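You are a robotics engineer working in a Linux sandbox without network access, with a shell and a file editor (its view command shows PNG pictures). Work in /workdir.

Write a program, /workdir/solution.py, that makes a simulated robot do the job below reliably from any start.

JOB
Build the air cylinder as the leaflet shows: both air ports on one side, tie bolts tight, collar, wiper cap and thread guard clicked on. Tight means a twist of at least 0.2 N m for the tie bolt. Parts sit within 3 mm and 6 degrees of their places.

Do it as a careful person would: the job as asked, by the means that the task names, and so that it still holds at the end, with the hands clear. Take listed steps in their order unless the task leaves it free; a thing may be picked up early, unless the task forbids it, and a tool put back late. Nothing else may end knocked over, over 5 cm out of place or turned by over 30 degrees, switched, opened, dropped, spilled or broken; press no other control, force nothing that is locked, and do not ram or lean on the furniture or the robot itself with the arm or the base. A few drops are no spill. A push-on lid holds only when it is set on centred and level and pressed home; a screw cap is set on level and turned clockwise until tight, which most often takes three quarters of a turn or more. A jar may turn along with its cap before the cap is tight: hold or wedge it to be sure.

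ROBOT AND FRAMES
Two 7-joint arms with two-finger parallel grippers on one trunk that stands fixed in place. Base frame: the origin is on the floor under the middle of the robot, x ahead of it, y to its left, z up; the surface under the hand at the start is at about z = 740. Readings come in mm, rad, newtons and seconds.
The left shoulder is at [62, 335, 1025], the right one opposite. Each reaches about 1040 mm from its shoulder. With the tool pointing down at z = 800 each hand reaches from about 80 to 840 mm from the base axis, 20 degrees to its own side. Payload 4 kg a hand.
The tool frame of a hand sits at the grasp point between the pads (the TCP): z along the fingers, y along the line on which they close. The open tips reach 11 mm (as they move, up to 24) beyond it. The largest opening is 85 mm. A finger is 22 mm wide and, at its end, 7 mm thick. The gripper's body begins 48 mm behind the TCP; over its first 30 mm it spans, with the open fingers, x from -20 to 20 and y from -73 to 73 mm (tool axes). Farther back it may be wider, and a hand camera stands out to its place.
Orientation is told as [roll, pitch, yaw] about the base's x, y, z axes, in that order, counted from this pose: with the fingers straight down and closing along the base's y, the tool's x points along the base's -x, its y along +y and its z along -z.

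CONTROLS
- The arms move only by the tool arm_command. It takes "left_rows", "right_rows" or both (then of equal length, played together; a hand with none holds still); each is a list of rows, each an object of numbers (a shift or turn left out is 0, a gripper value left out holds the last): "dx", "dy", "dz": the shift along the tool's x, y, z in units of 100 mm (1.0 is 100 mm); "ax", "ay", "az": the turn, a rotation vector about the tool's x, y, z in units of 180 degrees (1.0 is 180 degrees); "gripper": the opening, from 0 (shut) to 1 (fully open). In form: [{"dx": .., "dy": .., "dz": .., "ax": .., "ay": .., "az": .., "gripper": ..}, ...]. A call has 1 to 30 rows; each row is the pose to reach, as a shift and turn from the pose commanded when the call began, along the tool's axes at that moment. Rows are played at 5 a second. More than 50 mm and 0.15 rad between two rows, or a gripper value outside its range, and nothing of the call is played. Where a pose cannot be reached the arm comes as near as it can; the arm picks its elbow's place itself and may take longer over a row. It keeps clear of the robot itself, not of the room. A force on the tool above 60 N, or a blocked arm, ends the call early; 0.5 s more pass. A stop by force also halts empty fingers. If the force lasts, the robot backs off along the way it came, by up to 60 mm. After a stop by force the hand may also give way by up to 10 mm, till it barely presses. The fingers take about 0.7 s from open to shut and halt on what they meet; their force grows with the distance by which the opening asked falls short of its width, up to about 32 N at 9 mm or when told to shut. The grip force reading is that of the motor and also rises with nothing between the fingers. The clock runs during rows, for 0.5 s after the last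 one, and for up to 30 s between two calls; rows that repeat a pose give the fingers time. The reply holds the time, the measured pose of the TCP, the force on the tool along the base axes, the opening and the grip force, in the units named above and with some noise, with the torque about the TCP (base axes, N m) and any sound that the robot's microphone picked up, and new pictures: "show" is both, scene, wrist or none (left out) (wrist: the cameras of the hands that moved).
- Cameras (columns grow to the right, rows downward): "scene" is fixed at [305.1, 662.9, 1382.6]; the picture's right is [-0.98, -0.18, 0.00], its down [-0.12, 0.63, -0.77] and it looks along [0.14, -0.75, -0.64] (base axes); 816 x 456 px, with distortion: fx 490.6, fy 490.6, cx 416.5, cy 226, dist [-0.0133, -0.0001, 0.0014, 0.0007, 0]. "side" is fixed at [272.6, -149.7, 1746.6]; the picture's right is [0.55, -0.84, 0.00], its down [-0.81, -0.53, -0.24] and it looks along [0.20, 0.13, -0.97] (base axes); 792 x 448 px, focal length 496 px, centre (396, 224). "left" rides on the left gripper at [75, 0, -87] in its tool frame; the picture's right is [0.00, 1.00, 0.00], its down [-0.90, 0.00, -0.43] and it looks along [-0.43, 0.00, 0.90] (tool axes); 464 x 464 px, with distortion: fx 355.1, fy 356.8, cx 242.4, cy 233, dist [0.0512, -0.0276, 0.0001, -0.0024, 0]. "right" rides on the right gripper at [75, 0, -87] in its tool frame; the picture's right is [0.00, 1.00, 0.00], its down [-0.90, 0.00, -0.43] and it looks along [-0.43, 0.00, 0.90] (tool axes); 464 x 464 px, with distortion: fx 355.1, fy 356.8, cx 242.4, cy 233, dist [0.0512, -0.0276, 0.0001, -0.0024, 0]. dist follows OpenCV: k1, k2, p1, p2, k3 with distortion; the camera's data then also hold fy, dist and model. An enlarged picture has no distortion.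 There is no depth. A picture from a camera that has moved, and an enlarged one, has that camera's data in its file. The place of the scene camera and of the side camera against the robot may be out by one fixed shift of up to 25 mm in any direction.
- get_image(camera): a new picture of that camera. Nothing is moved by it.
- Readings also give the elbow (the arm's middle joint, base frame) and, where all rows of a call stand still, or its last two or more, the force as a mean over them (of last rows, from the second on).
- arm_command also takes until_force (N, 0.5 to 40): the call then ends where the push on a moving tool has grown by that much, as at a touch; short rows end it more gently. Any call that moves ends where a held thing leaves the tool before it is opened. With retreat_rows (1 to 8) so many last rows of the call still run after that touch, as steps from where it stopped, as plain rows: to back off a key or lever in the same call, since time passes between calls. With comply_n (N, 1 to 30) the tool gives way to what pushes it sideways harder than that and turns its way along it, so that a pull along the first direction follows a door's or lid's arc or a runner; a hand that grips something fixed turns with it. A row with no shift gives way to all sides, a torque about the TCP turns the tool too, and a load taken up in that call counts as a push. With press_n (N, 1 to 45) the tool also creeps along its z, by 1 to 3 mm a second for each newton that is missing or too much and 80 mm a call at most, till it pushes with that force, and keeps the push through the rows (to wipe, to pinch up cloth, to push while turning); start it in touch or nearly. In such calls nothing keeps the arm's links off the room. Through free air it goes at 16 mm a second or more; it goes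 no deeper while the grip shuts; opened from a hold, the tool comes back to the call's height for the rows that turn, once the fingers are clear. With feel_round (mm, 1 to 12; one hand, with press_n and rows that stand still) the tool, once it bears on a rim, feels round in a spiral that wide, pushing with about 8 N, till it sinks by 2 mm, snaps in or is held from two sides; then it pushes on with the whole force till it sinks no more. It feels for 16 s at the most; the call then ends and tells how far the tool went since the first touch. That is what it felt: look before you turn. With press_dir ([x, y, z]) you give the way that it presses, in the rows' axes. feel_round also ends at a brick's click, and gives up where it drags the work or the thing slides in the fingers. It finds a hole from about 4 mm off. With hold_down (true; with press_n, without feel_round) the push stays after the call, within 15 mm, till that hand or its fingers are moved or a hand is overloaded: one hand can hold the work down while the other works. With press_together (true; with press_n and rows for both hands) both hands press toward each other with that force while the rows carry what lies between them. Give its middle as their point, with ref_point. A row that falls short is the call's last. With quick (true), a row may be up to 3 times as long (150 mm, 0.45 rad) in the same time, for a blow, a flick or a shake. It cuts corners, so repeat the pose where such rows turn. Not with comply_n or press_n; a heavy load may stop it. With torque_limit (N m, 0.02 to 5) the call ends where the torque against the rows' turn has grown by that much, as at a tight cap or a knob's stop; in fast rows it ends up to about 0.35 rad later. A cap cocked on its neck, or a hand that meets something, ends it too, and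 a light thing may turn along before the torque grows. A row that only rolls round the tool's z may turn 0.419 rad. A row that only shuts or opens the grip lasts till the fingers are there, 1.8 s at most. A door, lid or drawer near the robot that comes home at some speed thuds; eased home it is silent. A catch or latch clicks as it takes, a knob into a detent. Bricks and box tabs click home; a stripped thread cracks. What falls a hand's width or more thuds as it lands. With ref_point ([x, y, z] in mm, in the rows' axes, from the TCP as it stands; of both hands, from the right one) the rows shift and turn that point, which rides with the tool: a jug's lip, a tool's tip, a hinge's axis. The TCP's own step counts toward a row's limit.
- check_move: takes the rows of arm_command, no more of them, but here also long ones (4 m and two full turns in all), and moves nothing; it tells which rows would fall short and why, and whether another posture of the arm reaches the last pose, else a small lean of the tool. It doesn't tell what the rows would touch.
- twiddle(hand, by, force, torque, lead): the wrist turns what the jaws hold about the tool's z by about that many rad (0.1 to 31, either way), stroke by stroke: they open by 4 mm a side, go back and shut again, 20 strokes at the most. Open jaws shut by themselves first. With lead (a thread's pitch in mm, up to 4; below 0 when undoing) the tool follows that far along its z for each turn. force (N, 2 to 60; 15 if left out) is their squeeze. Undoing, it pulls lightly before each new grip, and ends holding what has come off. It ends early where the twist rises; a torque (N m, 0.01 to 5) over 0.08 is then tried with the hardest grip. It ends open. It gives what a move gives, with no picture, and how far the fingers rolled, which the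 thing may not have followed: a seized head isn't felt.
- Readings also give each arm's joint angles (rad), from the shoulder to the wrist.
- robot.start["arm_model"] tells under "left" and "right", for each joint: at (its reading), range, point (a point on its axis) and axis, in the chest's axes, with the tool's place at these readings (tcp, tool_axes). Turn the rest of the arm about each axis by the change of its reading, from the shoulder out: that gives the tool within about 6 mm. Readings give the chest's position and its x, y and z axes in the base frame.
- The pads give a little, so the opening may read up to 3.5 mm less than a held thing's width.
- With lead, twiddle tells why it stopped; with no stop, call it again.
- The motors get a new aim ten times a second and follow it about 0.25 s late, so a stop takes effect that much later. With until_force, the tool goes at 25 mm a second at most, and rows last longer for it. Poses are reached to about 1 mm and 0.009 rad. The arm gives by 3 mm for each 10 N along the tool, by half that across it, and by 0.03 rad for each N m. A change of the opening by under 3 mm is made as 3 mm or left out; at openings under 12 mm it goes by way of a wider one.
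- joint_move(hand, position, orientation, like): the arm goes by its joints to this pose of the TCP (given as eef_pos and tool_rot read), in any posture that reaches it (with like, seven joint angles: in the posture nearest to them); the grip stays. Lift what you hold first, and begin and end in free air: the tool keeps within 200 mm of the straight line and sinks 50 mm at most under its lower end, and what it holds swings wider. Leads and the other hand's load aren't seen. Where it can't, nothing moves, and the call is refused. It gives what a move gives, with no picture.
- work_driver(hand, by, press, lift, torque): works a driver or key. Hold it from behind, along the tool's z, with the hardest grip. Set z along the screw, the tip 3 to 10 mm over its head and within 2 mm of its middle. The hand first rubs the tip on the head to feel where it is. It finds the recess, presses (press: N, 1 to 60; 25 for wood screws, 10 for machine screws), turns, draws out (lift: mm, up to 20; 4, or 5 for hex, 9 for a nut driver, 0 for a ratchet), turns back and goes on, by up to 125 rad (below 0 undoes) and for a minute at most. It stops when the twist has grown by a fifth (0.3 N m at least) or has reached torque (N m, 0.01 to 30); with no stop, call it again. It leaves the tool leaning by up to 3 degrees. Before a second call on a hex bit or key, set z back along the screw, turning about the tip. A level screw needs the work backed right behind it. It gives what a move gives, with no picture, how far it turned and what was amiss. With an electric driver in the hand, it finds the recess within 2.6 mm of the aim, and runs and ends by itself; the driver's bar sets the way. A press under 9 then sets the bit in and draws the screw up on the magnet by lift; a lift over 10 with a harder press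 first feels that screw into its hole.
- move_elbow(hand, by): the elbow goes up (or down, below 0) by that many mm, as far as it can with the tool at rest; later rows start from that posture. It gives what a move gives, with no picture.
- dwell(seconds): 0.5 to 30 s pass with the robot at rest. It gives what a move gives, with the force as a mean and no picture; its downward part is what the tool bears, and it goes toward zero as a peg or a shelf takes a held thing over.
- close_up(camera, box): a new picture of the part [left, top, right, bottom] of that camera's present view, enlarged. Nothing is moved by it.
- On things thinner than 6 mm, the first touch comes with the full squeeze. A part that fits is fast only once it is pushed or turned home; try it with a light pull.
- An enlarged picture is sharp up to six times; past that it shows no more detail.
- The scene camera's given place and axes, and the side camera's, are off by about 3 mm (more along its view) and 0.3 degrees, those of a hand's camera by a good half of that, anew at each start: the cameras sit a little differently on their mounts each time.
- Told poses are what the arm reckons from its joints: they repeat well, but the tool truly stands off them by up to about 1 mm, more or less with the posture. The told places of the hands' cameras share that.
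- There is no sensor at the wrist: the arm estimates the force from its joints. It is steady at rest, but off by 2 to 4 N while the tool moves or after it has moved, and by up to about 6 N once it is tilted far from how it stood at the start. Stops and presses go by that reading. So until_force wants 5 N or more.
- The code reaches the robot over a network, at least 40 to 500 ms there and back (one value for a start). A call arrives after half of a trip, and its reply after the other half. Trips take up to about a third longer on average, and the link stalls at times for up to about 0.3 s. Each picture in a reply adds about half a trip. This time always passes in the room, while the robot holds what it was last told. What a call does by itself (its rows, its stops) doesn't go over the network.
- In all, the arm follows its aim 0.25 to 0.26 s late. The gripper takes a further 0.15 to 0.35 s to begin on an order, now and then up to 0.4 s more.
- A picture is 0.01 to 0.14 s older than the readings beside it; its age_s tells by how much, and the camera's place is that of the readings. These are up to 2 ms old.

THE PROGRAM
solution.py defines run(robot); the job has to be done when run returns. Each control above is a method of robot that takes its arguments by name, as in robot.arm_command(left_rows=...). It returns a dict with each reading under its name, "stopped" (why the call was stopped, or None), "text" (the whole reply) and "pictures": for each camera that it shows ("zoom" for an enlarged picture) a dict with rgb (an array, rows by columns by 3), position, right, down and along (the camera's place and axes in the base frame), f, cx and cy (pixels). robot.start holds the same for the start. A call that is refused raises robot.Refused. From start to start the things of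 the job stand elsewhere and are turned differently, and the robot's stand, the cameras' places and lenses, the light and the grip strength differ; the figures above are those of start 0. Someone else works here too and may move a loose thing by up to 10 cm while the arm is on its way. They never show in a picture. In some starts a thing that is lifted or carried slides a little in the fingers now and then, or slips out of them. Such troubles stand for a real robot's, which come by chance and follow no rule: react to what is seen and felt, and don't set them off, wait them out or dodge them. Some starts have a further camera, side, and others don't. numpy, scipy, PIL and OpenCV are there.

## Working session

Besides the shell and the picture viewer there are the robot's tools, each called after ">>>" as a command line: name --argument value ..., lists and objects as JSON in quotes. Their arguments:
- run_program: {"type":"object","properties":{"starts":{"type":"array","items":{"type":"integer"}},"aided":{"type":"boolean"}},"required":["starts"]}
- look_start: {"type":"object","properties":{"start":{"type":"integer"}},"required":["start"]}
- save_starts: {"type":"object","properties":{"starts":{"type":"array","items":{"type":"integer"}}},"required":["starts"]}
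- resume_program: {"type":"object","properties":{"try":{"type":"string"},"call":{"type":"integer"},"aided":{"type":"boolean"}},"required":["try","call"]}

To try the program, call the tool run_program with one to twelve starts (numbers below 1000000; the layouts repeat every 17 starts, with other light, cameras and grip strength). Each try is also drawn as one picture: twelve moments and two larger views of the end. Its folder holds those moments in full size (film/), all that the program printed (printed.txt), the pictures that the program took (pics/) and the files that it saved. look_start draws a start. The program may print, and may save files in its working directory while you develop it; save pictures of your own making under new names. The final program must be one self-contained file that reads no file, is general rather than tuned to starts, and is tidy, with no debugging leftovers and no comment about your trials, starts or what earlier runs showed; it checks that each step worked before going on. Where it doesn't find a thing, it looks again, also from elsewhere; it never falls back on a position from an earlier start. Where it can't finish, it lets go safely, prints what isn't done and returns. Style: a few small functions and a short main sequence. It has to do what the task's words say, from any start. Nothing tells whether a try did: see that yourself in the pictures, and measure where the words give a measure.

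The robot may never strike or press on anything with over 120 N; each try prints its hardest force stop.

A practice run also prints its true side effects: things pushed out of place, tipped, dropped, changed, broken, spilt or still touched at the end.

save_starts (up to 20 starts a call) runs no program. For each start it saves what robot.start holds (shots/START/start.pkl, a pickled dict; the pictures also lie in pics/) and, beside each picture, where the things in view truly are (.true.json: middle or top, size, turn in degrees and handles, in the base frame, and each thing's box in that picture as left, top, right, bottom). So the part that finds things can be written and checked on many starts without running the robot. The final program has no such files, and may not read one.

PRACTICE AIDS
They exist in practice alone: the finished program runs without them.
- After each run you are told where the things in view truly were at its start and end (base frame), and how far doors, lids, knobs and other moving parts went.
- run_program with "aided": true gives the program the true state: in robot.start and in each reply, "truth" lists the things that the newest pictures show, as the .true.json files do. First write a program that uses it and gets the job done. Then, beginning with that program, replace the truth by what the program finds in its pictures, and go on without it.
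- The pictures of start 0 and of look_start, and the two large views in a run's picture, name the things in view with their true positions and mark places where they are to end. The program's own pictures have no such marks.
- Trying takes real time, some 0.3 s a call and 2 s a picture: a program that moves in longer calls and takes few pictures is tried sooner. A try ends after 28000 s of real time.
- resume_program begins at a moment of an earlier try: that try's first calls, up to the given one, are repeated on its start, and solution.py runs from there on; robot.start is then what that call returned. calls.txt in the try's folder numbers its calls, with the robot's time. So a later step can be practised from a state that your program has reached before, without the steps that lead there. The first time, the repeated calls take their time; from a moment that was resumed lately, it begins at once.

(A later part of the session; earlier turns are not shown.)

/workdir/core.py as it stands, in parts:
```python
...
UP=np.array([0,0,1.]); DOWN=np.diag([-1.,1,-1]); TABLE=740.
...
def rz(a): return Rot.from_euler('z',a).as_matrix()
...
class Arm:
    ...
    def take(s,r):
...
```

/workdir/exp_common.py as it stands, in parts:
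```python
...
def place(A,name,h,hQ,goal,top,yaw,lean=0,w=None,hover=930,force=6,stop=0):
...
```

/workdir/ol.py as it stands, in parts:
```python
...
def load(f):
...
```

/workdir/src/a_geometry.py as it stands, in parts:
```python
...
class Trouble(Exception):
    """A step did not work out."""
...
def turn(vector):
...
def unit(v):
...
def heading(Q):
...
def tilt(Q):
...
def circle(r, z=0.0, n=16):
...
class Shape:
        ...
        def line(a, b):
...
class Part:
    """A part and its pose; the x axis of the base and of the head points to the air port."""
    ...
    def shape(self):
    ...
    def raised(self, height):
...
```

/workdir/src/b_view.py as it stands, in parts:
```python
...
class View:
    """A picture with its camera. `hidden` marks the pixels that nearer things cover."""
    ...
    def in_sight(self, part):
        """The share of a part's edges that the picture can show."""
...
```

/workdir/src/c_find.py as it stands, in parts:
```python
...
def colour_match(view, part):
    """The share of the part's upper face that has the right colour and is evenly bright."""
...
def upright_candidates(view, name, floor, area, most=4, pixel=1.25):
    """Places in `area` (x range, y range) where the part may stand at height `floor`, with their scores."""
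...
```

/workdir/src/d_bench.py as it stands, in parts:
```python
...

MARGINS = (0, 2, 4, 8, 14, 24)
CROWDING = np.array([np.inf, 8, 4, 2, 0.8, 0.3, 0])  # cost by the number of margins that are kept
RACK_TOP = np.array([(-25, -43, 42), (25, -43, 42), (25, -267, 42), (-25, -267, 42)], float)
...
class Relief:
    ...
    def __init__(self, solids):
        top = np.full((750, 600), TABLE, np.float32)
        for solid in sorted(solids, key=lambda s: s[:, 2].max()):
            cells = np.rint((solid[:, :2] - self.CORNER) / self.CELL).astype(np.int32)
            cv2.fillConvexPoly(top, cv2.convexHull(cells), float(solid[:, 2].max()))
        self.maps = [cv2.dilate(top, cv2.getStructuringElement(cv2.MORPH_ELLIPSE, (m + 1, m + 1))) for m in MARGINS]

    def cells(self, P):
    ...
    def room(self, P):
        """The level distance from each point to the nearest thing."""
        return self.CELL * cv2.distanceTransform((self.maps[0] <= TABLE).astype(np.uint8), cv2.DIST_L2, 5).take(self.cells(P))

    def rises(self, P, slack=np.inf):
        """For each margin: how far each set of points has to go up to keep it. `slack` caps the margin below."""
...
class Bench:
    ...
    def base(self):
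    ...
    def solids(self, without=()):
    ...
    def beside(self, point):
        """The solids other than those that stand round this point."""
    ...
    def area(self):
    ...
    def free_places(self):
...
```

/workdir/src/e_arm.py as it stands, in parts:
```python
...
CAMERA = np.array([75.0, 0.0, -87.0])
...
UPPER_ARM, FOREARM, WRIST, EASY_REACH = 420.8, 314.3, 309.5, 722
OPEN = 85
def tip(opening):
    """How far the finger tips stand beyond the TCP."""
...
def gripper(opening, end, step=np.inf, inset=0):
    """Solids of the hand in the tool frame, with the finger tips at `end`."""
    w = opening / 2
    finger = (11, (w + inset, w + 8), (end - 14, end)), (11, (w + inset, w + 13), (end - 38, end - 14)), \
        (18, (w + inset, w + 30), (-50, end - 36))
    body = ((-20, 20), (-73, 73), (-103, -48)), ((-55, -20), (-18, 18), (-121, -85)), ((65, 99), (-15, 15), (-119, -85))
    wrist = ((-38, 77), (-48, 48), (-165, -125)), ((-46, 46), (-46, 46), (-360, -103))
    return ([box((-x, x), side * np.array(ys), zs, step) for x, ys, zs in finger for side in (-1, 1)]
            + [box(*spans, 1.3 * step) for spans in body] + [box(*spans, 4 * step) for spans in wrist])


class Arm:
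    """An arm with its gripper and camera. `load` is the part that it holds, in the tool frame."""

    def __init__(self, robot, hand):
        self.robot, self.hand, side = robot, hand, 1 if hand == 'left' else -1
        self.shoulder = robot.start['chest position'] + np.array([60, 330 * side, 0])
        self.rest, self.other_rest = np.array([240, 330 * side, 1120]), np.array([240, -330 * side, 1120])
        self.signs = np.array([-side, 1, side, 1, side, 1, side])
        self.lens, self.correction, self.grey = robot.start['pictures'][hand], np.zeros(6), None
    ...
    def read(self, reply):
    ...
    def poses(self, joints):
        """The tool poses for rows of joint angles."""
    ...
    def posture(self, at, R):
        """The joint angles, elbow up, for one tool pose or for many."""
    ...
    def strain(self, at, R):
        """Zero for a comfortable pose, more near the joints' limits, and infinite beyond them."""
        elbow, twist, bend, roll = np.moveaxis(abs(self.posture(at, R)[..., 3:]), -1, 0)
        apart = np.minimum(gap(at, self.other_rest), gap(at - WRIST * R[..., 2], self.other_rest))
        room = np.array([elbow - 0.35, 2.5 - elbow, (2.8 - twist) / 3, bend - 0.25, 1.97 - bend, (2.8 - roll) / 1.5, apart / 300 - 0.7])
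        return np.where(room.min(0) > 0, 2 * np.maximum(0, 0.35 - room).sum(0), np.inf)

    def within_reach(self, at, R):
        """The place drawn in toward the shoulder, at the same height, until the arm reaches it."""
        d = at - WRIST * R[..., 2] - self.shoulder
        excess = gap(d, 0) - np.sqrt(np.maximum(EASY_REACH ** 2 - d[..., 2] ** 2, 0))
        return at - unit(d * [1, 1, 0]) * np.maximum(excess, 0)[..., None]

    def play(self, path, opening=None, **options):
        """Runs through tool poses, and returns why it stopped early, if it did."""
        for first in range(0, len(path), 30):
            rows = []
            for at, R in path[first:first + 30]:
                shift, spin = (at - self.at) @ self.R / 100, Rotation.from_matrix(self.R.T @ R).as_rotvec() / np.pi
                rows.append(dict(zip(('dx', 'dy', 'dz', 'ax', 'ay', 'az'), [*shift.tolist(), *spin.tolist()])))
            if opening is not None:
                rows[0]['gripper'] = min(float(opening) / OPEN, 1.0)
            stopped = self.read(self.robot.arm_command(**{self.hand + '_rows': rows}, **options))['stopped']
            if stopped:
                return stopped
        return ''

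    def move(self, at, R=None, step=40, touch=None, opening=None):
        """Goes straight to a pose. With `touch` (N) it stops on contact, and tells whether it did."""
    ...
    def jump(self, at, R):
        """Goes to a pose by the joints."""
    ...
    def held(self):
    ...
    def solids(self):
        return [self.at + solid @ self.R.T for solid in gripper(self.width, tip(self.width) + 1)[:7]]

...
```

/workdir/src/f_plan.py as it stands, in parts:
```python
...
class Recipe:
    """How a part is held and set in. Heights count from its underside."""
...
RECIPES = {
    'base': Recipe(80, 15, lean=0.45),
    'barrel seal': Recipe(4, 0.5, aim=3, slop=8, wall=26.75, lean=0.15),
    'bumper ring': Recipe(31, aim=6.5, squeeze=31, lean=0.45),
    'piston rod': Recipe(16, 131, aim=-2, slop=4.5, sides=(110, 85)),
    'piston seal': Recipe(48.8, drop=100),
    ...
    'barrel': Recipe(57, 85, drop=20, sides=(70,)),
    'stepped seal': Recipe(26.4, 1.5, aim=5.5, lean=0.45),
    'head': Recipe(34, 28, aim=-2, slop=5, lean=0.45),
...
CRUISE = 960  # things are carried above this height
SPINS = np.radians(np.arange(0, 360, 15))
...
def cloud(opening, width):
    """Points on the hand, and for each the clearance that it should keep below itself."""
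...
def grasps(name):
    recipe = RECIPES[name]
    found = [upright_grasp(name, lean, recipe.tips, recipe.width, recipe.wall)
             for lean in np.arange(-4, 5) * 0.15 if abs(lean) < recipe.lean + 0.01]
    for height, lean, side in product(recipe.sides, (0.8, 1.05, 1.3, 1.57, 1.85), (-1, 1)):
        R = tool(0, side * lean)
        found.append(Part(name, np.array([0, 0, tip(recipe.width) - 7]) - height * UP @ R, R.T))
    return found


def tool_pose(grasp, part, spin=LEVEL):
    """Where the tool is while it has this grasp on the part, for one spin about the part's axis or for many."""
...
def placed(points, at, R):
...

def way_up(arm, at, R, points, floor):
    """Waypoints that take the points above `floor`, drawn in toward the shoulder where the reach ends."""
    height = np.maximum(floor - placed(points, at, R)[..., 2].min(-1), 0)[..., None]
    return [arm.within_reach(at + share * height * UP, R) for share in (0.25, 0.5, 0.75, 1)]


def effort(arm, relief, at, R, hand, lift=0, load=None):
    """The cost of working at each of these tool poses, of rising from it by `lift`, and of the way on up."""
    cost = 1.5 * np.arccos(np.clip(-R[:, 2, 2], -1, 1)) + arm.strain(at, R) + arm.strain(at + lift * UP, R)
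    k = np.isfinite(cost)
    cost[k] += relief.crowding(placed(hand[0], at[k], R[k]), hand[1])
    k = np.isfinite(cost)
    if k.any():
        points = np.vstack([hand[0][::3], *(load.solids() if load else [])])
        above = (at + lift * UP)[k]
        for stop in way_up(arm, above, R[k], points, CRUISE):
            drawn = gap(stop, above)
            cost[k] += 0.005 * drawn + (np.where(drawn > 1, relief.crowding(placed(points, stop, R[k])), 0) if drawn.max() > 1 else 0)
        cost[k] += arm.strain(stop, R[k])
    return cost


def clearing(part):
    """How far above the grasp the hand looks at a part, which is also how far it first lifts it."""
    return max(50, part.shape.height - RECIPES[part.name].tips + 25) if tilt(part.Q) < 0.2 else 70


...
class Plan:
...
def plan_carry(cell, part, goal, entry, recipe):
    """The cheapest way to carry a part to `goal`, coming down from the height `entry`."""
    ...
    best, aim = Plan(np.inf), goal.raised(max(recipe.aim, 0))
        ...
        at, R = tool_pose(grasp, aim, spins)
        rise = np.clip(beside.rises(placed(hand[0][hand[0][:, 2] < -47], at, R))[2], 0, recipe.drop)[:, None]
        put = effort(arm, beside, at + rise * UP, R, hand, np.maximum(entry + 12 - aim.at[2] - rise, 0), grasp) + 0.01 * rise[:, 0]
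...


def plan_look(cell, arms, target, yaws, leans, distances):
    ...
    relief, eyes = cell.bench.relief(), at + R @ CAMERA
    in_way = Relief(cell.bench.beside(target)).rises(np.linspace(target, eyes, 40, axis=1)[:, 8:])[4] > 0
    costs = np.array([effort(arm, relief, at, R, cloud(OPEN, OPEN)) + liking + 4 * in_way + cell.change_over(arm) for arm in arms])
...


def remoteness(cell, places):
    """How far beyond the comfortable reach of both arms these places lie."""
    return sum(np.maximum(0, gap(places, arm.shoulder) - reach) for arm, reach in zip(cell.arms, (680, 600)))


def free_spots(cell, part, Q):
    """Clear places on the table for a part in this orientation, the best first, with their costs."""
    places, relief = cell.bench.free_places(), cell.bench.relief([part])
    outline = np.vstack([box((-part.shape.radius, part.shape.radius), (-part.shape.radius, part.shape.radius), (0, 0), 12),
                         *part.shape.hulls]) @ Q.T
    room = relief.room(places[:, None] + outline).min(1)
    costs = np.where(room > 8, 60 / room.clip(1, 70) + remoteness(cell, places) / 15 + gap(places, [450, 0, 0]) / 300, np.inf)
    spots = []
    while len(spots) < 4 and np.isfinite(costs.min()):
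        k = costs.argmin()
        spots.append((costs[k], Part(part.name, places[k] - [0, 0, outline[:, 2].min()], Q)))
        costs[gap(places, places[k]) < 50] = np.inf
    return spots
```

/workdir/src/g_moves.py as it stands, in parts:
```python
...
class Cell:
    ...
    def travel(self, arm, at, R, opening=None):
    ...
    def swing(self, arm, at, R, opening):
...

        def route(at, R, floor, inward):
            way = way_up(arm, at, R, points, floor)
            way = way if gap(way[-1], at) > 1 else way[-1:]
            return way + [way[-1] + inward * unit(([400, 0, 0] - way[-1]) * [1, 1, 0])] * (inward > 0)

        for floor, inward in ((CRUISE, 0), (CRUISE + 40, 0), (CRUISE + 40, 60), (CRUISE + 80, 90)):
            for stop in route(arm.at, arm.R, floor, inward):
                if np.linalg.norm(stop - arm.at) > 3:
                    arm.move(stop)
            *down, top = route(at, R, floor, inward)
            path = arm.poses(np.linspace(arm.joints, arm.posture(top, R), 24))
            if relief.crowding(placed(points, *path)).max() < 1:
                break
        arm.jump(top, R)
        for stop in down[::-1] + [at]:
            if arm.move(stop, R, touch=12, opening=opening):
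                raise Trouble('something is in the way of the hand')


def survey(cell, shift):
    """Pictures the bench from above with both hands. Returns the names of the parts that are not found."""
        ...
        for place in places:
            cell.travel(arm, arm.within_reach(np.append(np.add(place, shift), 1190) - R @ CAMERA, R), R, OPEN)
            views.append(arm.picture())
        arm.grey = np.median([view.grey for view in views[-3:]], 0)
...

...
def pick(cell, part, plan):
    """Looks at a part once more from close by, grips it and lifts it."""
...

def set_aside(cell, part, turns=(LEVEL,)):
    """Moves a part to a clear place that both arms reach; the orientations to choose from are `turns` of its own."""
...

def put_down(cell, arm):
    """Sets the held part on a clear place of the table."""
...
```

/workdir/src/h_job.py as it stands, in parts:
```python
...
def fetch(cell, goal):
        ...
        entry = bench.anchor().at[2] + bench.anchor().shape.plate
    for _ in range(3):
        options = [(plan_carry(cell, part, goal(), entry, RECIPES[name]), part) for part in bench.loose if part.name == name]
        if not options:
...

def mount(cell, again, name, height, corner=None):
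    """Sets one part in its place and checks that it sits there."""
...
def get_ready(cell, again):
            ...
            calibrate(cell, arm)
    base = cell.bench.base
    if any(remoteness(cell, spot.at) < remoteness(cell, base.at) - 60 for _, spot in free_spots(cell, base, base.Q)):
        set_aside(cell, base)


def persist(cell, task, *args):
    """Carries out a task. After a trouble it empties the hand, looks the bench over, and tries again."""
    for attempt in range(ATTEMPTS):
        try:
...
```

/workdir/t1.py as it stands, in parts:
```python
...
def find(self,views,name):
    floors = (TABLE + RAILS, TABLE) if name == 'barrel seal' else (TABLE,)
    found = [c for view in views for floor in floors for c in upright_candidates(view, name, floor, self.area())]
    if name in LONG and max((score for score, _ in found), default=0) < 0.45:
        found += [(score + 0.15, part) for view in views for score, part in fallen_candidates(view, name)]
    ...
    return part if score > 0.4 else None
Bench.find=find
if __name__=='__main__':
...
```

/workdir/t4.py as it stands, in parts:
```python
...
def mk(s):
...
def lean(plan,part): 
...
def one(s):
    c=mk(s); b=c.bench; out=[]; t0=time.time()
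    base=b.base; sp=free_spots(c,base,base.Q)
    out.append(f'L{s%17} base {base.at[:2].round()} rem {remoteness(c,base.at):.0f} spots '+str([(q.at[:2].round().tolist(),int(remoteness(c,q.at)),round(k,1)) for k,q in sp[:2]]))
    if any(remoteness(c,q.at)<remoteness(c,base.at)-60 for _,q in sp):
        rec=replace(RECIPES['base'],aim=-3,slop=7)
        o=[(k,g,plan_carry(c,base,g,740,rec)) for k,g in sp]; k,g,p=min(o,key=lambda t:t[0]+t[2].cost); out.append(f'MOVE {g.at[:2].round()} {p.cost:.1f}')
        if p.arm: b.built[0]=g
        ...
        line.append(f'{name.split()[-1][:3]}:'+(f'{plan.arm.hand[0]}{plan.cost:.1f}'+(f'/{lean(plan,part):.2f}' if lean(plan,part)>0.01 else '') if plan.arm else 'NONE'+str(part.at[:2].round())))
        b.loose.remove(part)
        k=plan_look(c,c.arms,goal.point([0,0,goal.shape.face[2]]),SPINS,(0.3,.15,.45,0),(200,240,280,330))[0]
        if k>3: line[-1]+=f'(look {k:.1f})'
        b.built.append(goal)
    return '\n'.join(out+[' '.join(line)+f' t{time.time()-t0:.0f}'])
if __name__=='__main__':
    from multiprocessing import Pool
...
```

View /workdir/m1.png

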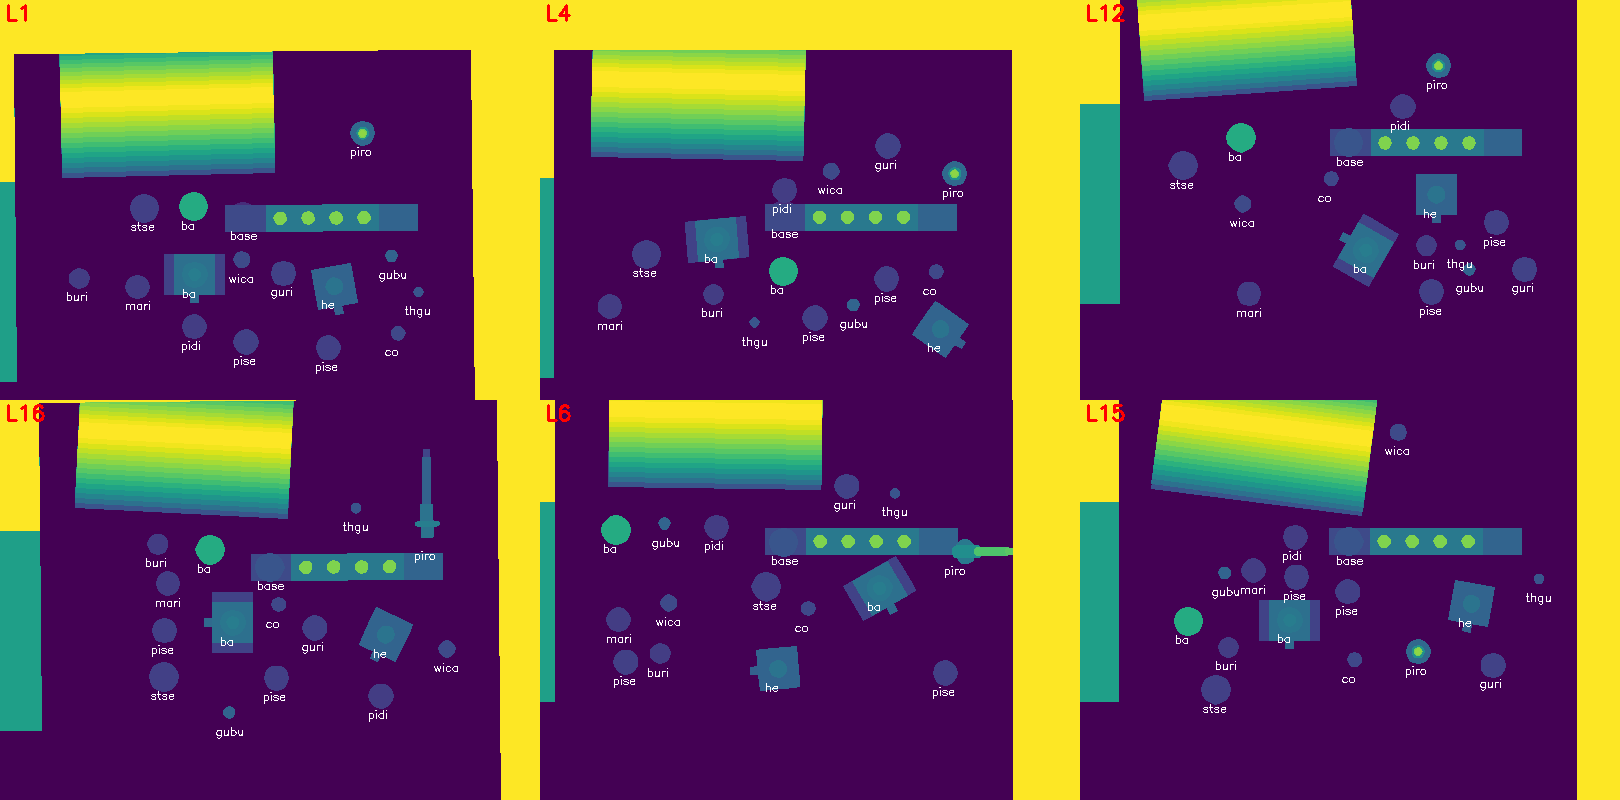

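```bash
cd /workdir; python3 - <<'E'
def sub(p,a,b,n=1):
    s=open(p).read(); assert a in s,(p,a); open(p,'w').write(s.replace(a,b) if n==0 else s.replace(a,b,n))
def between(p,a,b,new):
    s=open(p).read(); i=s.index(a); j=s.index(b,i) if b else len(s); open(p,'w').write(s[:i]+new+s[j:])
E_='src/e_arm.py'; F='src/f_plan.py'; G='src/g_moves.py'; H='src/h_job.py'; D='src/d_bench.py'
between(E_,"    w = opening / 2\n","class Arm:",'''    w = opening / 2
    finger = ((11, w + inset, w + 8, end - 14, end), (11, w + inset, w + 13, end - 38, end - 14), (18, w + inset, w + 30, -48, end - 36),
              (18, 42, 50 + 0.55 * w, -66, -48), (18, 42, 66 + 0.17 * w, -96, -66))
    body = ((-20, 20), (-42, 42), (-103, -48)), ((-55, -27), (-18, 18), (-121, -85)), ((65, 99), (-15, 15), (-119, -85))
    wrist = box((30, 77), (-48, 48), (-165, -140), 2 * step), np.vstack([circle(r, z) for r, z in (
        (38, -103), (38, -140), (46, -170), (46, -220), (50, -290), (50, -360))])
    return ([box((-x, x), (side * a, side * b), (low, high), step) for x, a, b, low, high in finger for side in (-1, 1)]
            + [box(*spans, step) for spans in body] + list(wrist))


''')
sub(E_,"tip(self.width) + 1)[:7]]","tip(self.width) + 1)[:11]]")
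between(E_,"    def within_reach(","    def play(",'''    def within_reach(self, at, R):
        """The orientation tipped, wrist toward the shoulder, until the arm reaches the place in it."""
        for _ in range(2):
            d = at - WRIST * R[..., 2] - self.shoulder
            axis, excess = np.cross(R[..., 2], unit(d)), np.linalg.norm(d, axis=-1) - EASY_REACH
            R = turn(axis * np.clip(excess / WRIST / (axis * axis).sum(-1), 0, 0.5)[..., None]) @ R
        return R

''')
sub(E_,"elbow - 0.35,","elbow - 0.25,")
sub(E_,"2 * np.maximum(0, 0.35 - room)","2 * np.maximum(0, 0.4 - room)")
sub(D,"MARGINS = (0, 2, 4, 8, 14, 24)","MARGINS = (-2, 0, 2, 4, 8, 14, 24)")
sub(D,"np.array([np.inf, 8, 4,","np.array([np.inf, 16, 8, 4,")
sub(D,"self.maps = [cv2.dilate(top, cv2.getStructuringElement(cv2.MORPH_ELLIPSE, (m + 1, m + 1))) for m in MARGINS]",
"self.maps = [(cv2.erode if m < 0 else cv2.dilate)(top, cv2.getStructuringElement(cv2.MORPH_ELLIPSE, (abs(m) + 1,) * 2))\n                     for m in MARGINS]")
sub(D,"(self.maps[0] <= TABLE)","(self.maps[1] <= TABLE)")
between(F,"def way_up(","def clearing(",'''def way_up(arm, at, R, points, floor):
    """Poses that take the points straight up above `floor`, tipped where the arm's reach ends."""
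    height = np.maximum(floor - placed(points, at, R)[..., 2].min(-1), 0)[..., None]
    return [(at + share * height * UP, arm.within_reach(at + share * height * UP, R)) for share in (0.25, 0.5, 0.75, 1)]


def effort(arm, relief, at, R, hand, lift=0, load=None):
    """The cost of working at each of these tool poses, of rising from it by `lift`, and of the way on up."""
    cost = 1.5 * np.arccos(np.clip(-R[:, 2, 2], -1, 1)) + arm.strain(at, R) + arm.strain(at + lift * UP, R)
    k = np.isfinite(cost)
    if k.any():
        points = np.vstack([hand[0][::2], *(load.solids() if load else [])])
        way = way_up(arm, (at + lift * UP)[k], R[k], points, CRUISE)
        crowding = relief.crowding(placed(hand[0], at[k], R[k]), hand[1])
        for stop, tipped in way:
            angle = np.linalg.norm(tipped[..., 2] - R[k, :, 2], axis=1)
            if angle.max() > 0.01:
                crowding = np.maximum(crowding, np.where(angle > 0.01, relief.crowding(placed(points, stop, tipped)), 0))
        cost[k] += crowding + angle + arm.strain(stop, tipped) / 2
    return cost


''')
sub(F,"for lean in np.arange(-4, 5) * 0.15 if abs(lean) < recipe.lean + 0.01]","for lean in (0, 0.07, -0.07, 0.15, -0.15, 0.3, -0.3, 0.45, -0.45, 0.6, -0.6) if abs(lean) <= recipe.lean]")
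sub(F,"(0.8, 1.05, 1.3, 1.57, 1.85)","(0.8, 1.05, 1.3, 1.57, 1.85, 2.1)")
between(F,"        rise = np.clip(","        i, j =",'''        rise = np.clip(beside.rises(placed(hand[0][hand[0][:, 2] < -47], at, R))[3], 0, 150 * bool(recipe.drop))[:, None]
        clear = rise + 20 * (rise > 0)
        put = effort(arm, beside, at + clear * UP, R, hand, np.maximum(entry + 12 - aim.at[2] - clear, 0), grasp)
        put += np.where(rise > recipe.drop, np.inf, 0.01 * rise)[:, 0]
''')
sub(F,"[:, 8:])[4] > 0","[:, 8:])[5] > 0")
between(F,"def free_spots(",None,'''def free_spots(cell, part, Q):
    """Clear places on the table for a part in this orientation, the best first, with their costs."""
    places, relief, r = cell.bench.free_places(), cell.bench.relief([part]), 0.7 * part.shape.radius
    outline = np.vstack([box((-r, r), (-r, r), (0, part.shape.height), 14), *part.shape.hulls]) @ Q.T
    room = relief.room(places[:, None] + outline).min(1)
    costs = np.where(room > 8, 60 / room.clip(1, 70) + remoteness(cell, places) / 15 + gap(places, [450, 0, 0]) / 300, np.inf)
    spots, underside = [], (np.vstack(part.shape.hulls) @ Q.T)[:, 2].min()
    while len(spots) < 3 and np.isfinite(costs.min()):
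        k = costs.argmin()
        spots.append((costs[k], Part(part.name, places[k] - underside * UP, Q)))
        costs[gap(places, places[k]) < 50] = np.inf
    return spots


def plan_aside(cell, part):
    """The cheapest way to carry a part to a clear place, and that place. A lying part may be turned round."""
    recipe, options = replace(RECIPES[part.name], aim=0, drop=0), [(np.inf, Plan(np.inf), None)]
    for k in range(4 if tilt(part.Q) > 0.2 else 1):
        for cost, goal in free_spots(cell, part, rz(k * np.pi / 2) @ part.Q):
            plan = plan_carry(cell, part, goal.raised(1), TABLE, recipe)
            options.append((cost + plan.cost + 3 * goal.Q[0, 2], plan, goal))
    return min(options, key=lambda t: t[0])[1:]
''')
between(G,"        def route(","def survey(",'''        def route(at, R, floor, inward):
            way = way_up(arm, at, R, points, floor)
            top, tipped = way[-1]
            inside = top + inward * unit(([400, 0, 0] - top) * [1, 1, 0])
            return (way[-1:] if np.allclose(tipped, R) else way) + [(inside, tipped)] * (inward > 0)

        for floor, inward in ((CRUISE, 0), (CRUISE + 40, 0), (CRUISE + 40, 60), (CRUISE + 80, 90)):
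            for stop, tipped in route(arm.at, arm.R, floor, inward):
                if np.linalg.norm(stop - arm.at) > 3:
                    arm.move(stop, tipped)
            *down, top = route(at, R, floor, inward)
            if relief.crowding(placed(points, *arm.poses(np.linspace(arm.joints, arm.posture(*top), 24)))).max() < 1:
                break
        arm.jump(*top)
        for pose in down[::-1] + [(at, R)]:
            if arm.move(*pose, touch=12, opening=opening):
                raise Trouble('something is in the way of the hand')


''')
sub(G,"            cell.travel(arm, arm.within_reach(np.append(np.add(place, shift), 1190) - R @ CAMERA, R), R, OPEN)\n",
"            at = np.append(np.add(place, shift), 1190) - R @ CAMERA\n            cell.travel(arm, at, arm.within_reach(at, R), OPEN)\n")
between(G,"def set_aside(","def put_down(",'''def set_aside(cell, part, plan, goal):
    """Carries a part to another place on the table."""
    pick(cell, part, plan)
    put(cell, plan, lambda: goal, goal.at[2], replace(RECIPES[part.name], aim=-3, slop=8, drop=0, clicks=False))
    (cell.bench.built if part.name == 'base' else cell.bench.loose).append(goal)


''')
between(H,"    for _ in range(3):\n        options","def mount(",'''
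    def best():
        options = [(plan_carry(cell, part, goal(), entry, RECIPES[name]), part) for part in bench.loose if part.name == name]
        return min(options, key=lambda t: t[0].cost, default=(Plan(np.inf), None))

    plan, part = best()
    if part and plan.cost > 8:
        detour, spot = plan_aside(cell, part)
        if detour.cost < plan.cost - 6:
            set_aside(cell, part, detour, spot)
            plan, part = best()
    if plan.arm is None:
        raise Trouble(f'no arm can bring the {name} to the cylinder' if part else f'the {name} is not found')
    pick(cell, part, plan)
    put(cell, plan, goal, entry, RECIPES[name])


''')
between(H,"    base = cell.bench.base\n    if any(","def persist(",'''    base = cell.bench.base
    if remoteness(cell, base.at) > 80:
        plan, spot = plan_aside(cell, base)
        if plan.arm and remoteness(cell, spot.at) < remoteness(cell, base.at) - 50:
            set_aside(cell, base, plan, spot)


''')
between('t4.py',"    base=b.base;","    line=[]",'''    base=b.base
    out.append(f'L{s%17} base {base.at[:2].round()} rem {remoteness(c,base.at):.0f}')
    if remoteness(c,base.at)>80:
        p,g=plan_aside(c,base); out.append(f'MOVE {g.at[:2].round()} {p.cost:.1f}'); b.built[0]=g
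''')
sub('t4.py',"        b.loose.remove(part)\n","""        if plan.cost>8:
            d,g=plan_aside(c,part)
            if d.cost<plan.cost-6: b.loose.remove(part); b.loose.append(g); line[-1]+=f'[aside {d.cost:.1f}/{lean(d,part):.2f} {g.at[:2].round()}'; part=g; plan=plan_carry(c,g,goal,entry,RECIPES[name]); line[-1]+=f' then {plan.cost:.1f}]'
        b.loose.remove(part)
""")
sub('t4.py',"return '\\n'.join(","return ' '.join(")
sub('t5.py',"maps[0]","maps[1]")
E
python3 t4.py 2>&1 | cut -c1-420
```

```text
L0 base [447. 127.] rem 0 sea:r0.7 rin:l1.0/0.07 rod:r1.8/0.15 sea:r2.5/0.15 rin:l2.0 rin:l2.2/0.30 sea:r2.5/0.15 dis:l1.6 col:l1.1 bar:l0.6 sea:l2.2/0.30 hea:r2.2/0.07 bol:l1.4/0.07 bol:l1.8/0.30 bol:r1.8/0.30 bol:l2.8/0.45 bus:r3.2 cap:r10.5/0.45[aside 1.8/0.30 [452. -26.] then 2.5] gua:r2.6/0.15 t8
L1 base [450.  60.] rem 0 sea:NONE[566. -37.] rin:l0.9/0.07 rod:r1.4/0.07 sea:r1.8/0.15 rin:r1.5/0.07 rin:l1.6 sea:r2.0/0.30 dis:l1.5 col:r2.0/0.30 bar:l0.7 sea:r2.2/0.30 hea:r1.1 bol:r0.8 bol:r1.1/0.15 bol:r1.3/0.07 bol:r1.8/0.07 bus:r2.7 cap:l6.5 gua:r1.6 t8
L2 base [539.  83.] rem 33 sea:l1.2 rin:l1.0 rod:r2.6/0.45 sea:l1.3 rin:r1.8/0.15 rin:l1.1 sea:l1.4/0.07 dis:r1.0 col:r1.6/0.07 bar:l0.7 sea:l2.2/0.30 hea:r1.0 bol:r1.5/0.15 bol:r1.8/0.30 bol:r1.8/0.30 bol:r2.2/0.30 bus:r3.9 cap:r2.5 gua:r1.7 t8
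L3 base [517.  12.] rem 0 sea:r0.8 rin:l0.5 rod:r0.7 sea:r1.5 rin:r1.2 rin:l1.3 sea:r1.4/0.07 dis:r1.7/0.15 col:r1.7/0.15 bar:l0.6 sea:l2.5 hea:r2.0/0.30 bol:r1.4 bol:r1.5/0.30 bol:r1.9/0.30 bol:r1.5/0.15 bus:r2.5 cap:r2.9 gua:r2.0/0.07 t8
L4 base [520.  95.] rem 27 sea:NONE[569. -38.] rin:l0.8/0.07 rod:r1.2/0.15 sea:r1.8/0.07 rin:r1.3 rin:l1.8/0.15 sea:r1.6/0.07 dis:r1.7 col:r1.5/0.07 bar:l0.6 sea:l2.2/0.30 hea:r1.7/0.30 bol:r1.1/0.15 bol:r1.5/0.30 bol:r2.0/0.15 bol:r2.4/0.30 bus:r3.1 cap:r2.8 gua:r1.4 t8
L5 base [604.  71.] rem 76 sea:r1.7/0.07 rin:l0.8 rod:r1.3/0.07 sea:l1.3 rin:r2.5/0.30 rin:l1.3/0.07 sea:l1.3/0.07 dis:r1.4/0.15 col:r1.7/0.15 bar:l1.8/0.30 sea:l2.2/0.30 hea:r2.4/0.45 bol:r1.9/0.30 bol:r2.1/0.45 bol:r2.8/0.45 bol:r2.1/0.30 bus:l3.0 cap:r4.3 gua:r1.9/0.15 t8
L6 base [ 622. -230.] rem 114 MOVE [ 472. -202.] 3.1 sea:r2.2 rin:r1.8 rod:r2.6/0.11 sea:r1.7/0.07 rin:r3.3/0.30 rin:l2.7/0.07 sea:l2.7/0.15 dis:r2.3/0.45 col:r1.1 bar:l2.6/0.30 sea:r2.2/0.30 hea:r0.8 bol:r1.3 bol:r1.4/0.07 bol:r1.9/0.15 bol:r1.7/0.15 bus:l6.4 cap:l5.2 gua:r2.4/0.30 t6
L7 base [623. -31.] rem 37 sea:r1.3/0.15 rin:r0.6 rod:r1.4 sea:r1.3 rin:r1.2 rin:l1.5/0.07 sea:r4.0/0.15 dis:r1.0 col:r1.1 bar:l1.5/0.30 sea:l2.2/0.30 hea:r1.1/0.07 bol:r2.5/0.45 bol:r2.3/0.30 bol:r1.9/0.15 bol:r1.9/0.30 bus:r2.6 cap:l6.3/0.60 gua:r1.5 t7
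L8 base [411. -32.] rem 0 sea:r0.5 rin:r1.4/0.30 rod:r0.5 sea:l1.6 rin:r1.6 rin:l1.7/0.15 sea:r2.3/0.45 dis:r2.8/0.07 col:r2.0/0.30 bar:r0.7 sea:l2.8/0.30 hea:r1.3/0.15 bol:r0.7 bol:r0.8 bol:r1.0 bol:r1.0 bus:r2.6 cap:r3.3 gua:r1.5 t5
L10 base [710.  31.] rem 179 MOVE [ 434. -189.] 3.1 sea:r1.6/0.07 rin:r0.6 rod:r0.7 sea:r1.4 rin:r1.4 rin:r1.1 sea:r1.8 dis:r1.2 col:r1.1 bar:l2.6/0.15 sea:r2.4/0.30 hea:r2.7/0.30 bol:r1.3 bol:r1.3 bol:r1.7/0.07 bol:r1.4/0.07 bus:r4.0 cap:r2.5 gua:r1.4 t6
L12 base [ 499. -123.] rem 0 sea:r1.6/0.07 rin:r0.9 rod:r2.4/0.45 sea:r1.3 rin:r1.5/0.07 rin:l1.5/0.07 sea:r1.6/0.15 dis:r4.9/0.07 col:r1.1 bar:l1.5/0.15 sea:l2.2/0.30 hea:r0.8 bol:r1.3 bol:r1.3 bol:r1.7/0.07 bol:r1.7/0.15 bus:r2.8 cap:l2.5 gua:r1.4 t5
L13 base [536.  19.] rem 0 sea:r1.2 rin:r0.5 rod:r2.1/0.30 sea:r1.3 rin:r1.6/0.07 rin:l1.2 sea:l1.5/0.15 dis:r2.2 col:r1.3 bar:l0.7 sea:l2.2/0.30 hea:r0.8 bol:r1.4/0.07 bol:r1.5/0.30 bol:r1.8/0.30 bol:r1.6/0.15 bus:l2.5 cap:l6.6 gua:r1.7 t6
L15 base [558.  30.] rem 15 sea:r1.6/0.07 rin:l0.8/0.07 rod:r1.0/0.15 sea:r1.3 rin:r1.5/0.07 rin:l1.3/0.07 sea:l1.6/0.07 dis:l1.7/0.15 col:l1.1 bar:l0.8 sea:l2.2/0.30 hea:r0.8 bol:r1.5/0.07 bol:r1.8/0.30 bol:r2.3/0.15 bol:r2.2/0.30 bus:l2.5 cap:r9.5/0.60 gua:r1.1 t6
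L16 base [554. -17.] rem 0 sea:r0.9 rin:l1.0/0.15 rod:NONE[ 725. -406.][aside 2.4/0.29 [ 385. -196.] then 7.0] sea:l1.3 rin:r1.2 rin:l1.1 sea:r1.2 dis:r1.5/0.15 col:r2.1/0.07 bar:l1.5/0.15 sea:l2.2/0.30 hea:r0.8 bol:r1.9/0.30 bol:r1.5/0.30 bol:r1.7/0.15 bol:r1.7/0.30 bus:l2.5 cap:r2.6 gua:r2.1/0.15 t8
```

```bash
cd /workdir; cat > ed.py <<'E'
def sub(p,a,b,n=1):
    s=open(p).read(); assert a in s,(p,a); open(p,'w').write(s.replace(a,b) if n==0 else s.replace(a,b,n))
def between(p,a,b,new):
    s=open(p).read(); i=s.index(a); j=s.index(b,i) if b else len(s); open(p,'w').write(s[:i]+new+s[j:])
A_,B_,C_,D_,E_,F_,G_,H_=['/workdir/src/'+n for n in ('a_geometry.py','b_view.py','c_find.py','d_bench.py','e_arm.py','f_plan.py','g_moves.py','h_job.py')]
E
cat > /tmp/d.py <<'E'
import sys; sys.path.insert(0,'/workdir')
from t4 import *
for s in (18,21):
    c=mk(s); b=c.bench; part=[p for p in b.loose if p.name=='barrel seal'][0]; print(part.at,b.rack[0])
    g=grasps(part.name)[0]; hand=cloud(20,4); spins=np.array([rz(a) for a in SPINS]); rel=b.relief([part])
    at,R=tool_pose(g,part,spins); P=placed(hand[0],at,R)
    print(rel.rises(P,hand[1])[1].round())
    k=6; z=rel.maps[1].take(rel.cells(P[k]))-P[k][:,2]; print(hand[0][z.argmax()],P[k][z.argmax()],z.max())
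E
python3 /tmp/d.py
```

```text
[565.98 -36.88 740.  ] [561.5 -40.5 740. ]
[ 23.  23.  12.  12.  12.  12.  56.  56.  56.  12.  28. 130. 130. 130.  28.  56.  56.  12.  12.  12.  12.  12.  23.  23.]
[ 65. -15. -85.] [ 554.23 -101.88  850.29] 55.707274784596734
[568.89 -38.01 740.  ] [564.5 -39.  740. ]
[ 12.  12.  12.  12.  12.  23.  56.  56.  56.  12.  93. 130. 130. 130.  42.  56.  56.  12.  12.  12.  12.  12.  12.  12.]
[ 65. -15. -85.] [ 557.14 -103.01  850.29] 55.707274784596734
```

```bash
cd /workdir; python3 - <<'E'
from ed import *
between(D_,"        floors = (TABLE + RAILS","        if name in LONG",'''        found = [c for view in views for c in upright_candidates(view, name, TABLE, self.area()) if gap(c[1].at, self.rack[0]) > 35]
        if name == 'barrel seal':
            found += [c for view in views for c in upright_candidates(view, name, TABLE + RAILS, self.area())
                      if gap(c[1].at, self.rack[0]) < 25]
''')
between(F_,"        rise = np.clip(","        put = effort",'''        rises = beside.rises(placed(hand[0][hand[0][:, 2] < -47], at, R)).clip(0)[..., None] * bool(recipe.drop)
        rise, clear = rises[3], np.minimum(rises[-1], rises[3] + 20)
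''')
sub(F_,"Recipe(26.4, 1.5, aim=5.5, lean=0.45)","Recipe(26.4, 1.5, aim=5.5, drop=4, lean=0.45)")
between(F_,"    return sum(np.maximum(0, gap(places","def free_spots",'''    near, far = np.sort([gap(places, arm.shoulder) for arm in cell.arms], 0)
    return np.maximum(0, far - 620) + 3 * np.maximum(0, near - 610)


''')
E
cat > dev.py <<'E'


# ================= development only
import time as _time, pickle as _pickle, base64 as _b64, traceback as _tb, os as _os
np.set_printoptions(precision=2, suppress=True, linewidth=250)
_LOG = open('log.txt', 'w'); _S = dict(calls=0, t=0, depth=0)
def log(*a): print(*a, file=_LOG, flush=True)
def _deg(Q): return np.degrees([-Q[1, 2], Q[0, 2], heading(Q)]).round(1)
class _Robot:
    def __init__(s, r): s.r = r; s.start = r.start; s.Refused = r.Refused
    def __getattr__(s, name):
        def call(**kw):
            _S['calls'] += 1
            try: r = getattr(s.r, name)(**kw)
            except s.r.Refused as e:
                log(f"  #{_S['calls']} {name} REFUSED {e}"); raise
            _S['t'] = r.get('t', _S['t']); h = kw.get('hand') or kw.get('camera') or ('left' if 'left_rows' in kw else 'right')
            if name in ('close_up', 'get_image'): log(f"  #{_S['calls']} {name} {h}")
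            else:
                extra = ' '.join(f'{k}={kw[k]}' for k in ('until_force', 'press_n', 'by') if k in kw)
                log(f"  #{_S['calls']} {name[:5]} {h[0]} t{r['t']} n{len(kw.get(h + '_rows', []))} {extra} p{r[h + '_eef_pos']} F{r[h + '_force']} w{r[h + '_width']}",
                    *([f"rolled {r['fingers rolled']}"] if 'fingers rolled' in r else []), *(['STOP ' + r['stopped'][:70]] if r['stopped'] else []), *([f"HEARD {r['heard']}"] if r.get('heard') else []))
            return r
        return call
_fit = View.fit
def _fit2(self, shape, at, Q, *a, **k):
    r = _fit(self, shape, at, Q, *a, **k); name = [n for n in SHAPES if SHAPES[n] is shape][0]; p = Part(name, r[0], r[1])
    try: extra = f'col {colour_match(self, p):.2f} vis {self.in_sight(p):.2f}'
    except Exception: extra = ''
    log(f"    fit {name} {r[0]} moved {r[0] - at} rot {_deg(r[1])} score {r[2]:.2f} {extra}")
    _S.setdefault('fits', []).append((_S['calls'], name, at, Q, r[0], r[1], r[2], self.eye, self.axes, self.grey, np.packbits(self.hidden)))
    return r
View.fit = _fit2
def _wrap(name, show):
    f = globals()[name]
    def g(*a, **k):
        log(f'>> {name}', show(*a, **k)); r = f(*a, **k)
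        if name in ('inspect',): log(f'<< {name}', r and (r.at - a[1]().at, _deg(r.Q @ a[1]().Q.T)))
        if name in ('survey',):
            log('<< survey missing', r, 'rack', a[0].bench.rack[0], '; '.join(f'{p.name} {p.at.round()} {tilt(p.Q):.2f}' for p in a[0].bench.built + a[0].bench.loose))
        if name == 'calibrate': log('<< cal', a[1].correction)
        if name == 'measure_load': log('<< load', a[0].load.at, 'world tilt', _deg(a[0].held().Q))
        if name == 'screw': log('<< screw', r)
        return r
    globals()[name] = g
def _lean(plan, part): return round(float(np.arccos(-tool_pose(plan.grasp, part)[1][2, 2])), 2)
_wrap('pick', lambda c, part, plan: f'{part.name} {part.at} {plan.arm.hand} cost {plan.cost:.1f} lean {_lean(plan, part)} rise {plan.rise:.0f}')
_wrap('put', lambda c, plan, goal, entry, r: f'goal {goal().at} entry {entry:.0f}')
for _n in ('inspect', 'survey', 'calibrate', 'measure_load', 'screw', 'press_home', 'put_down', 'set_aside'): _wrap(_n, lambda *a, **k: '')
_persist = persist
def _dump(cell):
    b = cell.bench; P = lambda L: [(p.name, p.at.tolist(), p.Q.tolist()) for p in L]
    return dict(rack=[x.tolist() for x in b.rack], leaflet=[x.tolist() for x in b.leaflet], loose=P(b.loose), built=P(b.built),
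                arms=[(a.correction.tolist(), a.grey.tolist(), a.mount.tolist(), {k: a.lens[k] for k in ('f', 'cx', 'cy')}) for a in cell.arms])
def persist(cell, task, *args):
    _S['step'] = _S.get('step', -1) + 1
    if RESUME and _S['step'] < RESUME['step']: return
    if RESUME and _S['step'] == RESUME['step']:
        b = cell.bench; P = lambda L: [Part(n, np.array(a), np.array(Q)) for n, a, Q in L]
        b.rack, b.leaflet = [tuple(map(np.array, RESUME[k])) for k in ('rack', 'leaflet')]; b.loose, b.built = P(RESUME['loose']), P(RESUME['built'])
        for a, (c, g, m, l) in zip(cell.arms, RESUME['arms']): a.correction, a.grey, a.mount = np.array(c), np.array(g), np.array(m)
    log(f"==== step {_S['step']} {task.__name__} {args} call {_S['calls']} t {_S['t']} real {_time.time() - _S['t0']:.0f}")
    if cell.bench.rack: _S.setdefault('states', {})[_S['step']] = dict(_dump(cell), step=_S['step'], call=_S['calls'])
    if _S['step'] > LAST: raise Trouble('stop')
    if task is tighten and SKIP: return
    return _persist(cell, task, *args)
_print = print
def print(*a, **k):
    if 'file' not in k: log('!!', *a); _print(f"[{_S.get('step')}#{_S['calls']}]", str(a[0])[:90])
    else: _print(*a, **k)
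_run = run
def run(robot):
    _S['t0'] = _time.time()
    if RESUME:
        _S['calls'] = RESUME['call']
        robot.start['pictures'] = {h: dict(RESUME['arms'][i][3], rgb=np.zeros((464, 464, 3))) for i, h in enumerate(('left', 'right'))}
    try: _run(_Robot(robot))
    except Exception:
        log(_tb.format_exc()); _print(_tb.format_exc()[-500:])
    _pickle.dump({k: _S.get(k) for k in ('fits', 'states')}, open('dev.pkl', 'wb'))
    _print('t', _S['t'], 'real', round(_time.time() - _S['t0']), 'calls', _S['calls'])
E
cat > build.py <<'E'
# usage: build.py [final] [skip] [last=N] [resume=runs/dir:step]
import sys,glob,pickle
a=dict((x.split('=')+[1])[:2] for x in sys.argv[1:])
s=''.join(open(f).read() for f in sorted(glob.glob('/workdir/src/*.py')))
if 'final' not in a:
    res=None
    if 'resume' in a:
        d,k=a['resume'].split(':'); res=pickle.load(open(d+'/dev.pkl','rb'))['states'][int(k)]; print('resume at call',res['call'])
    s+=f"\n\nSKIP={'skip' in a}; LAST={a.get('last',99)}; RESUME={res!r}\n"+open('/workdir/dev.py').read()
    if 'extra' in a: s+=open(a['extra']).read()
compile(s,'solution.py','exec'); open('/workdir/solution.py','w').write(s); print(len(s.split('\n')),'lines')
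E
python3 build.py skip; python3 t1.py 2>&1 | tail -1 | cut -c1-200; sed -i 's/^Bench.find=find/#Bench.find=find/' t1.py; python3 t1.py | cut -c1-200; python3 t4.py | cut -c1-130
```

```text
1445 lines
33 18 sea65/0 sea83/5 sea76/74 sea74/0 rin84/20 cap80/0 gua77/0 col86/55 rin74/33 bus75/23 hea78/29 bas70/8 dis92/56 rin92/46 bar71/46 rod62/39 [] []
17 12  [] []
18 10  [] []
19 10  [] []
20 10  [] []
21 11  [] []
22 10  [] []
23 18  [] []
24 10  [] []
25 9  [] []
27 9  [] []
29 9  [] []
30 9  [] []
32 8  [] []
33 17  [] []
L0 base [447. 127.] rem 0 sea:r0.7 rin:l1.0/0.07 rod:r1.8/0.15 sea:r2.5/0.15 rin:l2.0 rin:l2.2/0.30 sea:r2.5/0.15 dis:l1.6 col:l1.
L1 base [450.  60.] rem 0 sea:r0.5 rin:l0.9/0.07 rod:r1.4/0.07 sea:r1.8/0.15 rin:r1.5/0.07 rin:l1.6 sea:r2.0/0.30 dis:l1.5 col:r2.
L2 base [539.  83.] rem 13 sea:l1.2 rin:l1.0 rod:r2.6/0.45 sea:l1.3 rin:r1.8/0.15 rin:l1.1 sea:l1.4/0.07 dis:r1.0 col:r1.6/0.07 ba
L3 base [517.  12.] rem 0 sea:r0.8 rin:l0.5 rod:r0.7 sea:r1.5 rin:r1.2 rin:l1.3 sea:r1.4/0.07 dis:r1.7/0.15 col:r1.7/0.15 bar:l0.6
L4 base [520.  95.] rem 7 sea:r0.5 rin:l0.8/0.07 rod:r1.2/0.15 sea:r1.8/0.07 rin:r1.3 rin:l1.8/0.15 sea:r1.6/0.07 dis:r1.7 col:r1.
L5 base [604.  71.] rem 56 sea:r1.7/0.07 rin:l0.8 rod:r1.3/0.07 sea:l1.3 rin:r2.5/0.30 rin:l1.3/0.07 sea:l1.3/0.07 dis:r1.4/0.15 c
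L6 base [ 622. -230.] rem 174 MOVE [436. 122.] 2.6 sea:l2.4/0.15 rin:l1.0 rod:r3.1/0.12 sea:l1.6/0.07 rin:r4.0/0.30 rin:l1.1 sea:r
L7 base [623. -31.] rem 131 MOVE [434. -38.] 0.5 sea:r1.3/0.15 rin:r0.6 rod:r0.9 sea:l1.3 rin:r1.2 rin:l1.1 sea:r1.8 dis:l0.9 col:
L8 base [411. -32.] rem 0 sea:r0.5 rin:r1.4/0.30 rod:r0.5 sea:l1.6 rin:r1.6 rin:l1.7/0.15 sea:r2.3/0.45 dis:r2.8/0.07 col:r2.0/0.3
L10 base [710.  31.] rem 439 MOVE [434. 135.] 2.2 sea:r2.1/0.07 rin:l0.5 rod:l1.8/0.30 sea:l1.3 rin:r2.3 rin:l1.1 sea:l1.4 dis:r2.
L12 base [ 499. -123.] rem 10 sea:r1.6/0.07 rin:r0.9 rod:r2.4/0.45 sea:r1.3 rin:r1.5/0.07 rin:l1.5/0.07 sea:r1.6/0.15 dis:r4.9/0.0
L13 base [536.  19.] rem 0 sea:r1.2 rin:r0.5 rod:r2.1/0.30 sea:r1.3 rin:r1.6/0.07 rin:l1.2 sea:l1.5/0.15 dis:r2.2 col:r1.3 bar:l0.
L15 base [558.  30.] rem 0 sea:r1.6/0.07 rin:l0.8/0.07 rod:r1.0/0.15 sea:r1.3 rin:r1.5/0.07 rin:l1.3/0.07 sea:l1.6/0.07 dis:l1.7/0
L16 base [554. -17.] rem 0 sea:r0.9 rin:l1.0/0.15 rod:NONE[ 724. -405.][aside 2.4/0.29 [ 385. -196.] then 5.0] sea:l1.3 rin:r1.2 r
```

>>> run_program --starts '[34]'

```text
start 34: the program ran to its end; ended at 486 s after 203 calls; force stops 0; side effects: cyl seal on the floor; picture: runs/027_start34/film.png
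truly, at the start (base frame, mm): cylinder base middle [439.0, 129.0, 762.0], turned -89.0 degrees; barrel seal middle [565.0, -40.0, 755.0], turned -90.0 degrees; bumper ring middle [342.0, 76.0, 744.0], turned -72.0 degrees; piston rod middle [309.0, -172.0, 828.0], turned -171.0 degrees; piston seal middle [372.0, -254.0, 744.0], turned -135.0 degrees; guide ring middle [477.0, -140.0, 745.0], turned -15.0 degrees; magnet ring middle [317.0, 264.0, 744.0], turned 68.0 degrees; piston seal middle [393.0, -172.0, 744.0], turned 82.0 degrees; piston disc middle [365.0, -69.0, 744.0], turned -164.0 degrees; cylinder barrel middle [508.0, 306.0, 788.0], turned 102.0 degrees; stepped seal middle [560.0, 150.0, 745.0], turned 162.0 degrees; cylinder head middle [414.0, -362.0, 759.0], turned 96.0 degrees; guide bush middle [652.0, -257.0, 753.0], turned 63.0 degrees; tie bolt middle [566.0, -111.0, 826.0], turned -90.0 degrees; tie bolt middle [566.0, -167.0, 826.0], turned -90.0 degrees; tie bolt middle [566.0, -223.0, 826.0], turned -90.0 degrees
truly, at the end (base frame, mm): cylinder base middle [439.0, 129.0, 762.0], turned -89.0 degrees; barrel seal middle [239.0, 72.0, 26.0], turned 78.0 degrees; bumper ring middle [342.0, 76.0, 744.0], turned -72.0 degrees; piston rod middle [309.0, -172.0, 828.0], turned -171.0 degrees; piston seal middle [372.0, -254.0, 744.0], turned -135.0 degrees; guide ring middle [477.0, -140.0, 745.0], turned -15.0 degrees; magnet ring middle [317.0, 264.0, 744.0], turned 68.0 degrees; piston seal middle [393.0, -172.0, 744.0], turned 82.0 degrees; piston disc middle [365.0, -69.0, 744.0], turned -164.0 degrees; cylinder barrel middle [508.0, 306.0, 788.0], turned 102.0 degrees; stepped seal middle [560.0, 150.0, 745.0], turned 162.0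 degrees; cylinder head middle [414.0, -362.0, 759.0], turned 96.0 degrees; guide bush middle [652.0, -257.0, 753.0], turned 63.0 degrees; tie bolt middle [566.0, -111.0, 826.0], turned -90.0 degrees; tie bolt middle [566.0, -167.0, 826.0], turned -90.0 degrees; tie bolt middle [566.0, -223.0, 826.0], turned -90.0 degrees
[1#65] Trouble: the barrel seal slipped out of the fingers
[1#92] Trouble: the barrel seal is not found
[1#119] Trouble: the barrel seal is not found
[1#146] Trouble: the barrel seal is not found
[1#173] Trouble: the barrel seal is not found
[1#200] Trouble: the barrel seal is not found
[1#200] Not done: mount the barrel seal; mount the bumper ring; mount the piston rod; mount the pi
t 485.9 real 273 calls 203
```

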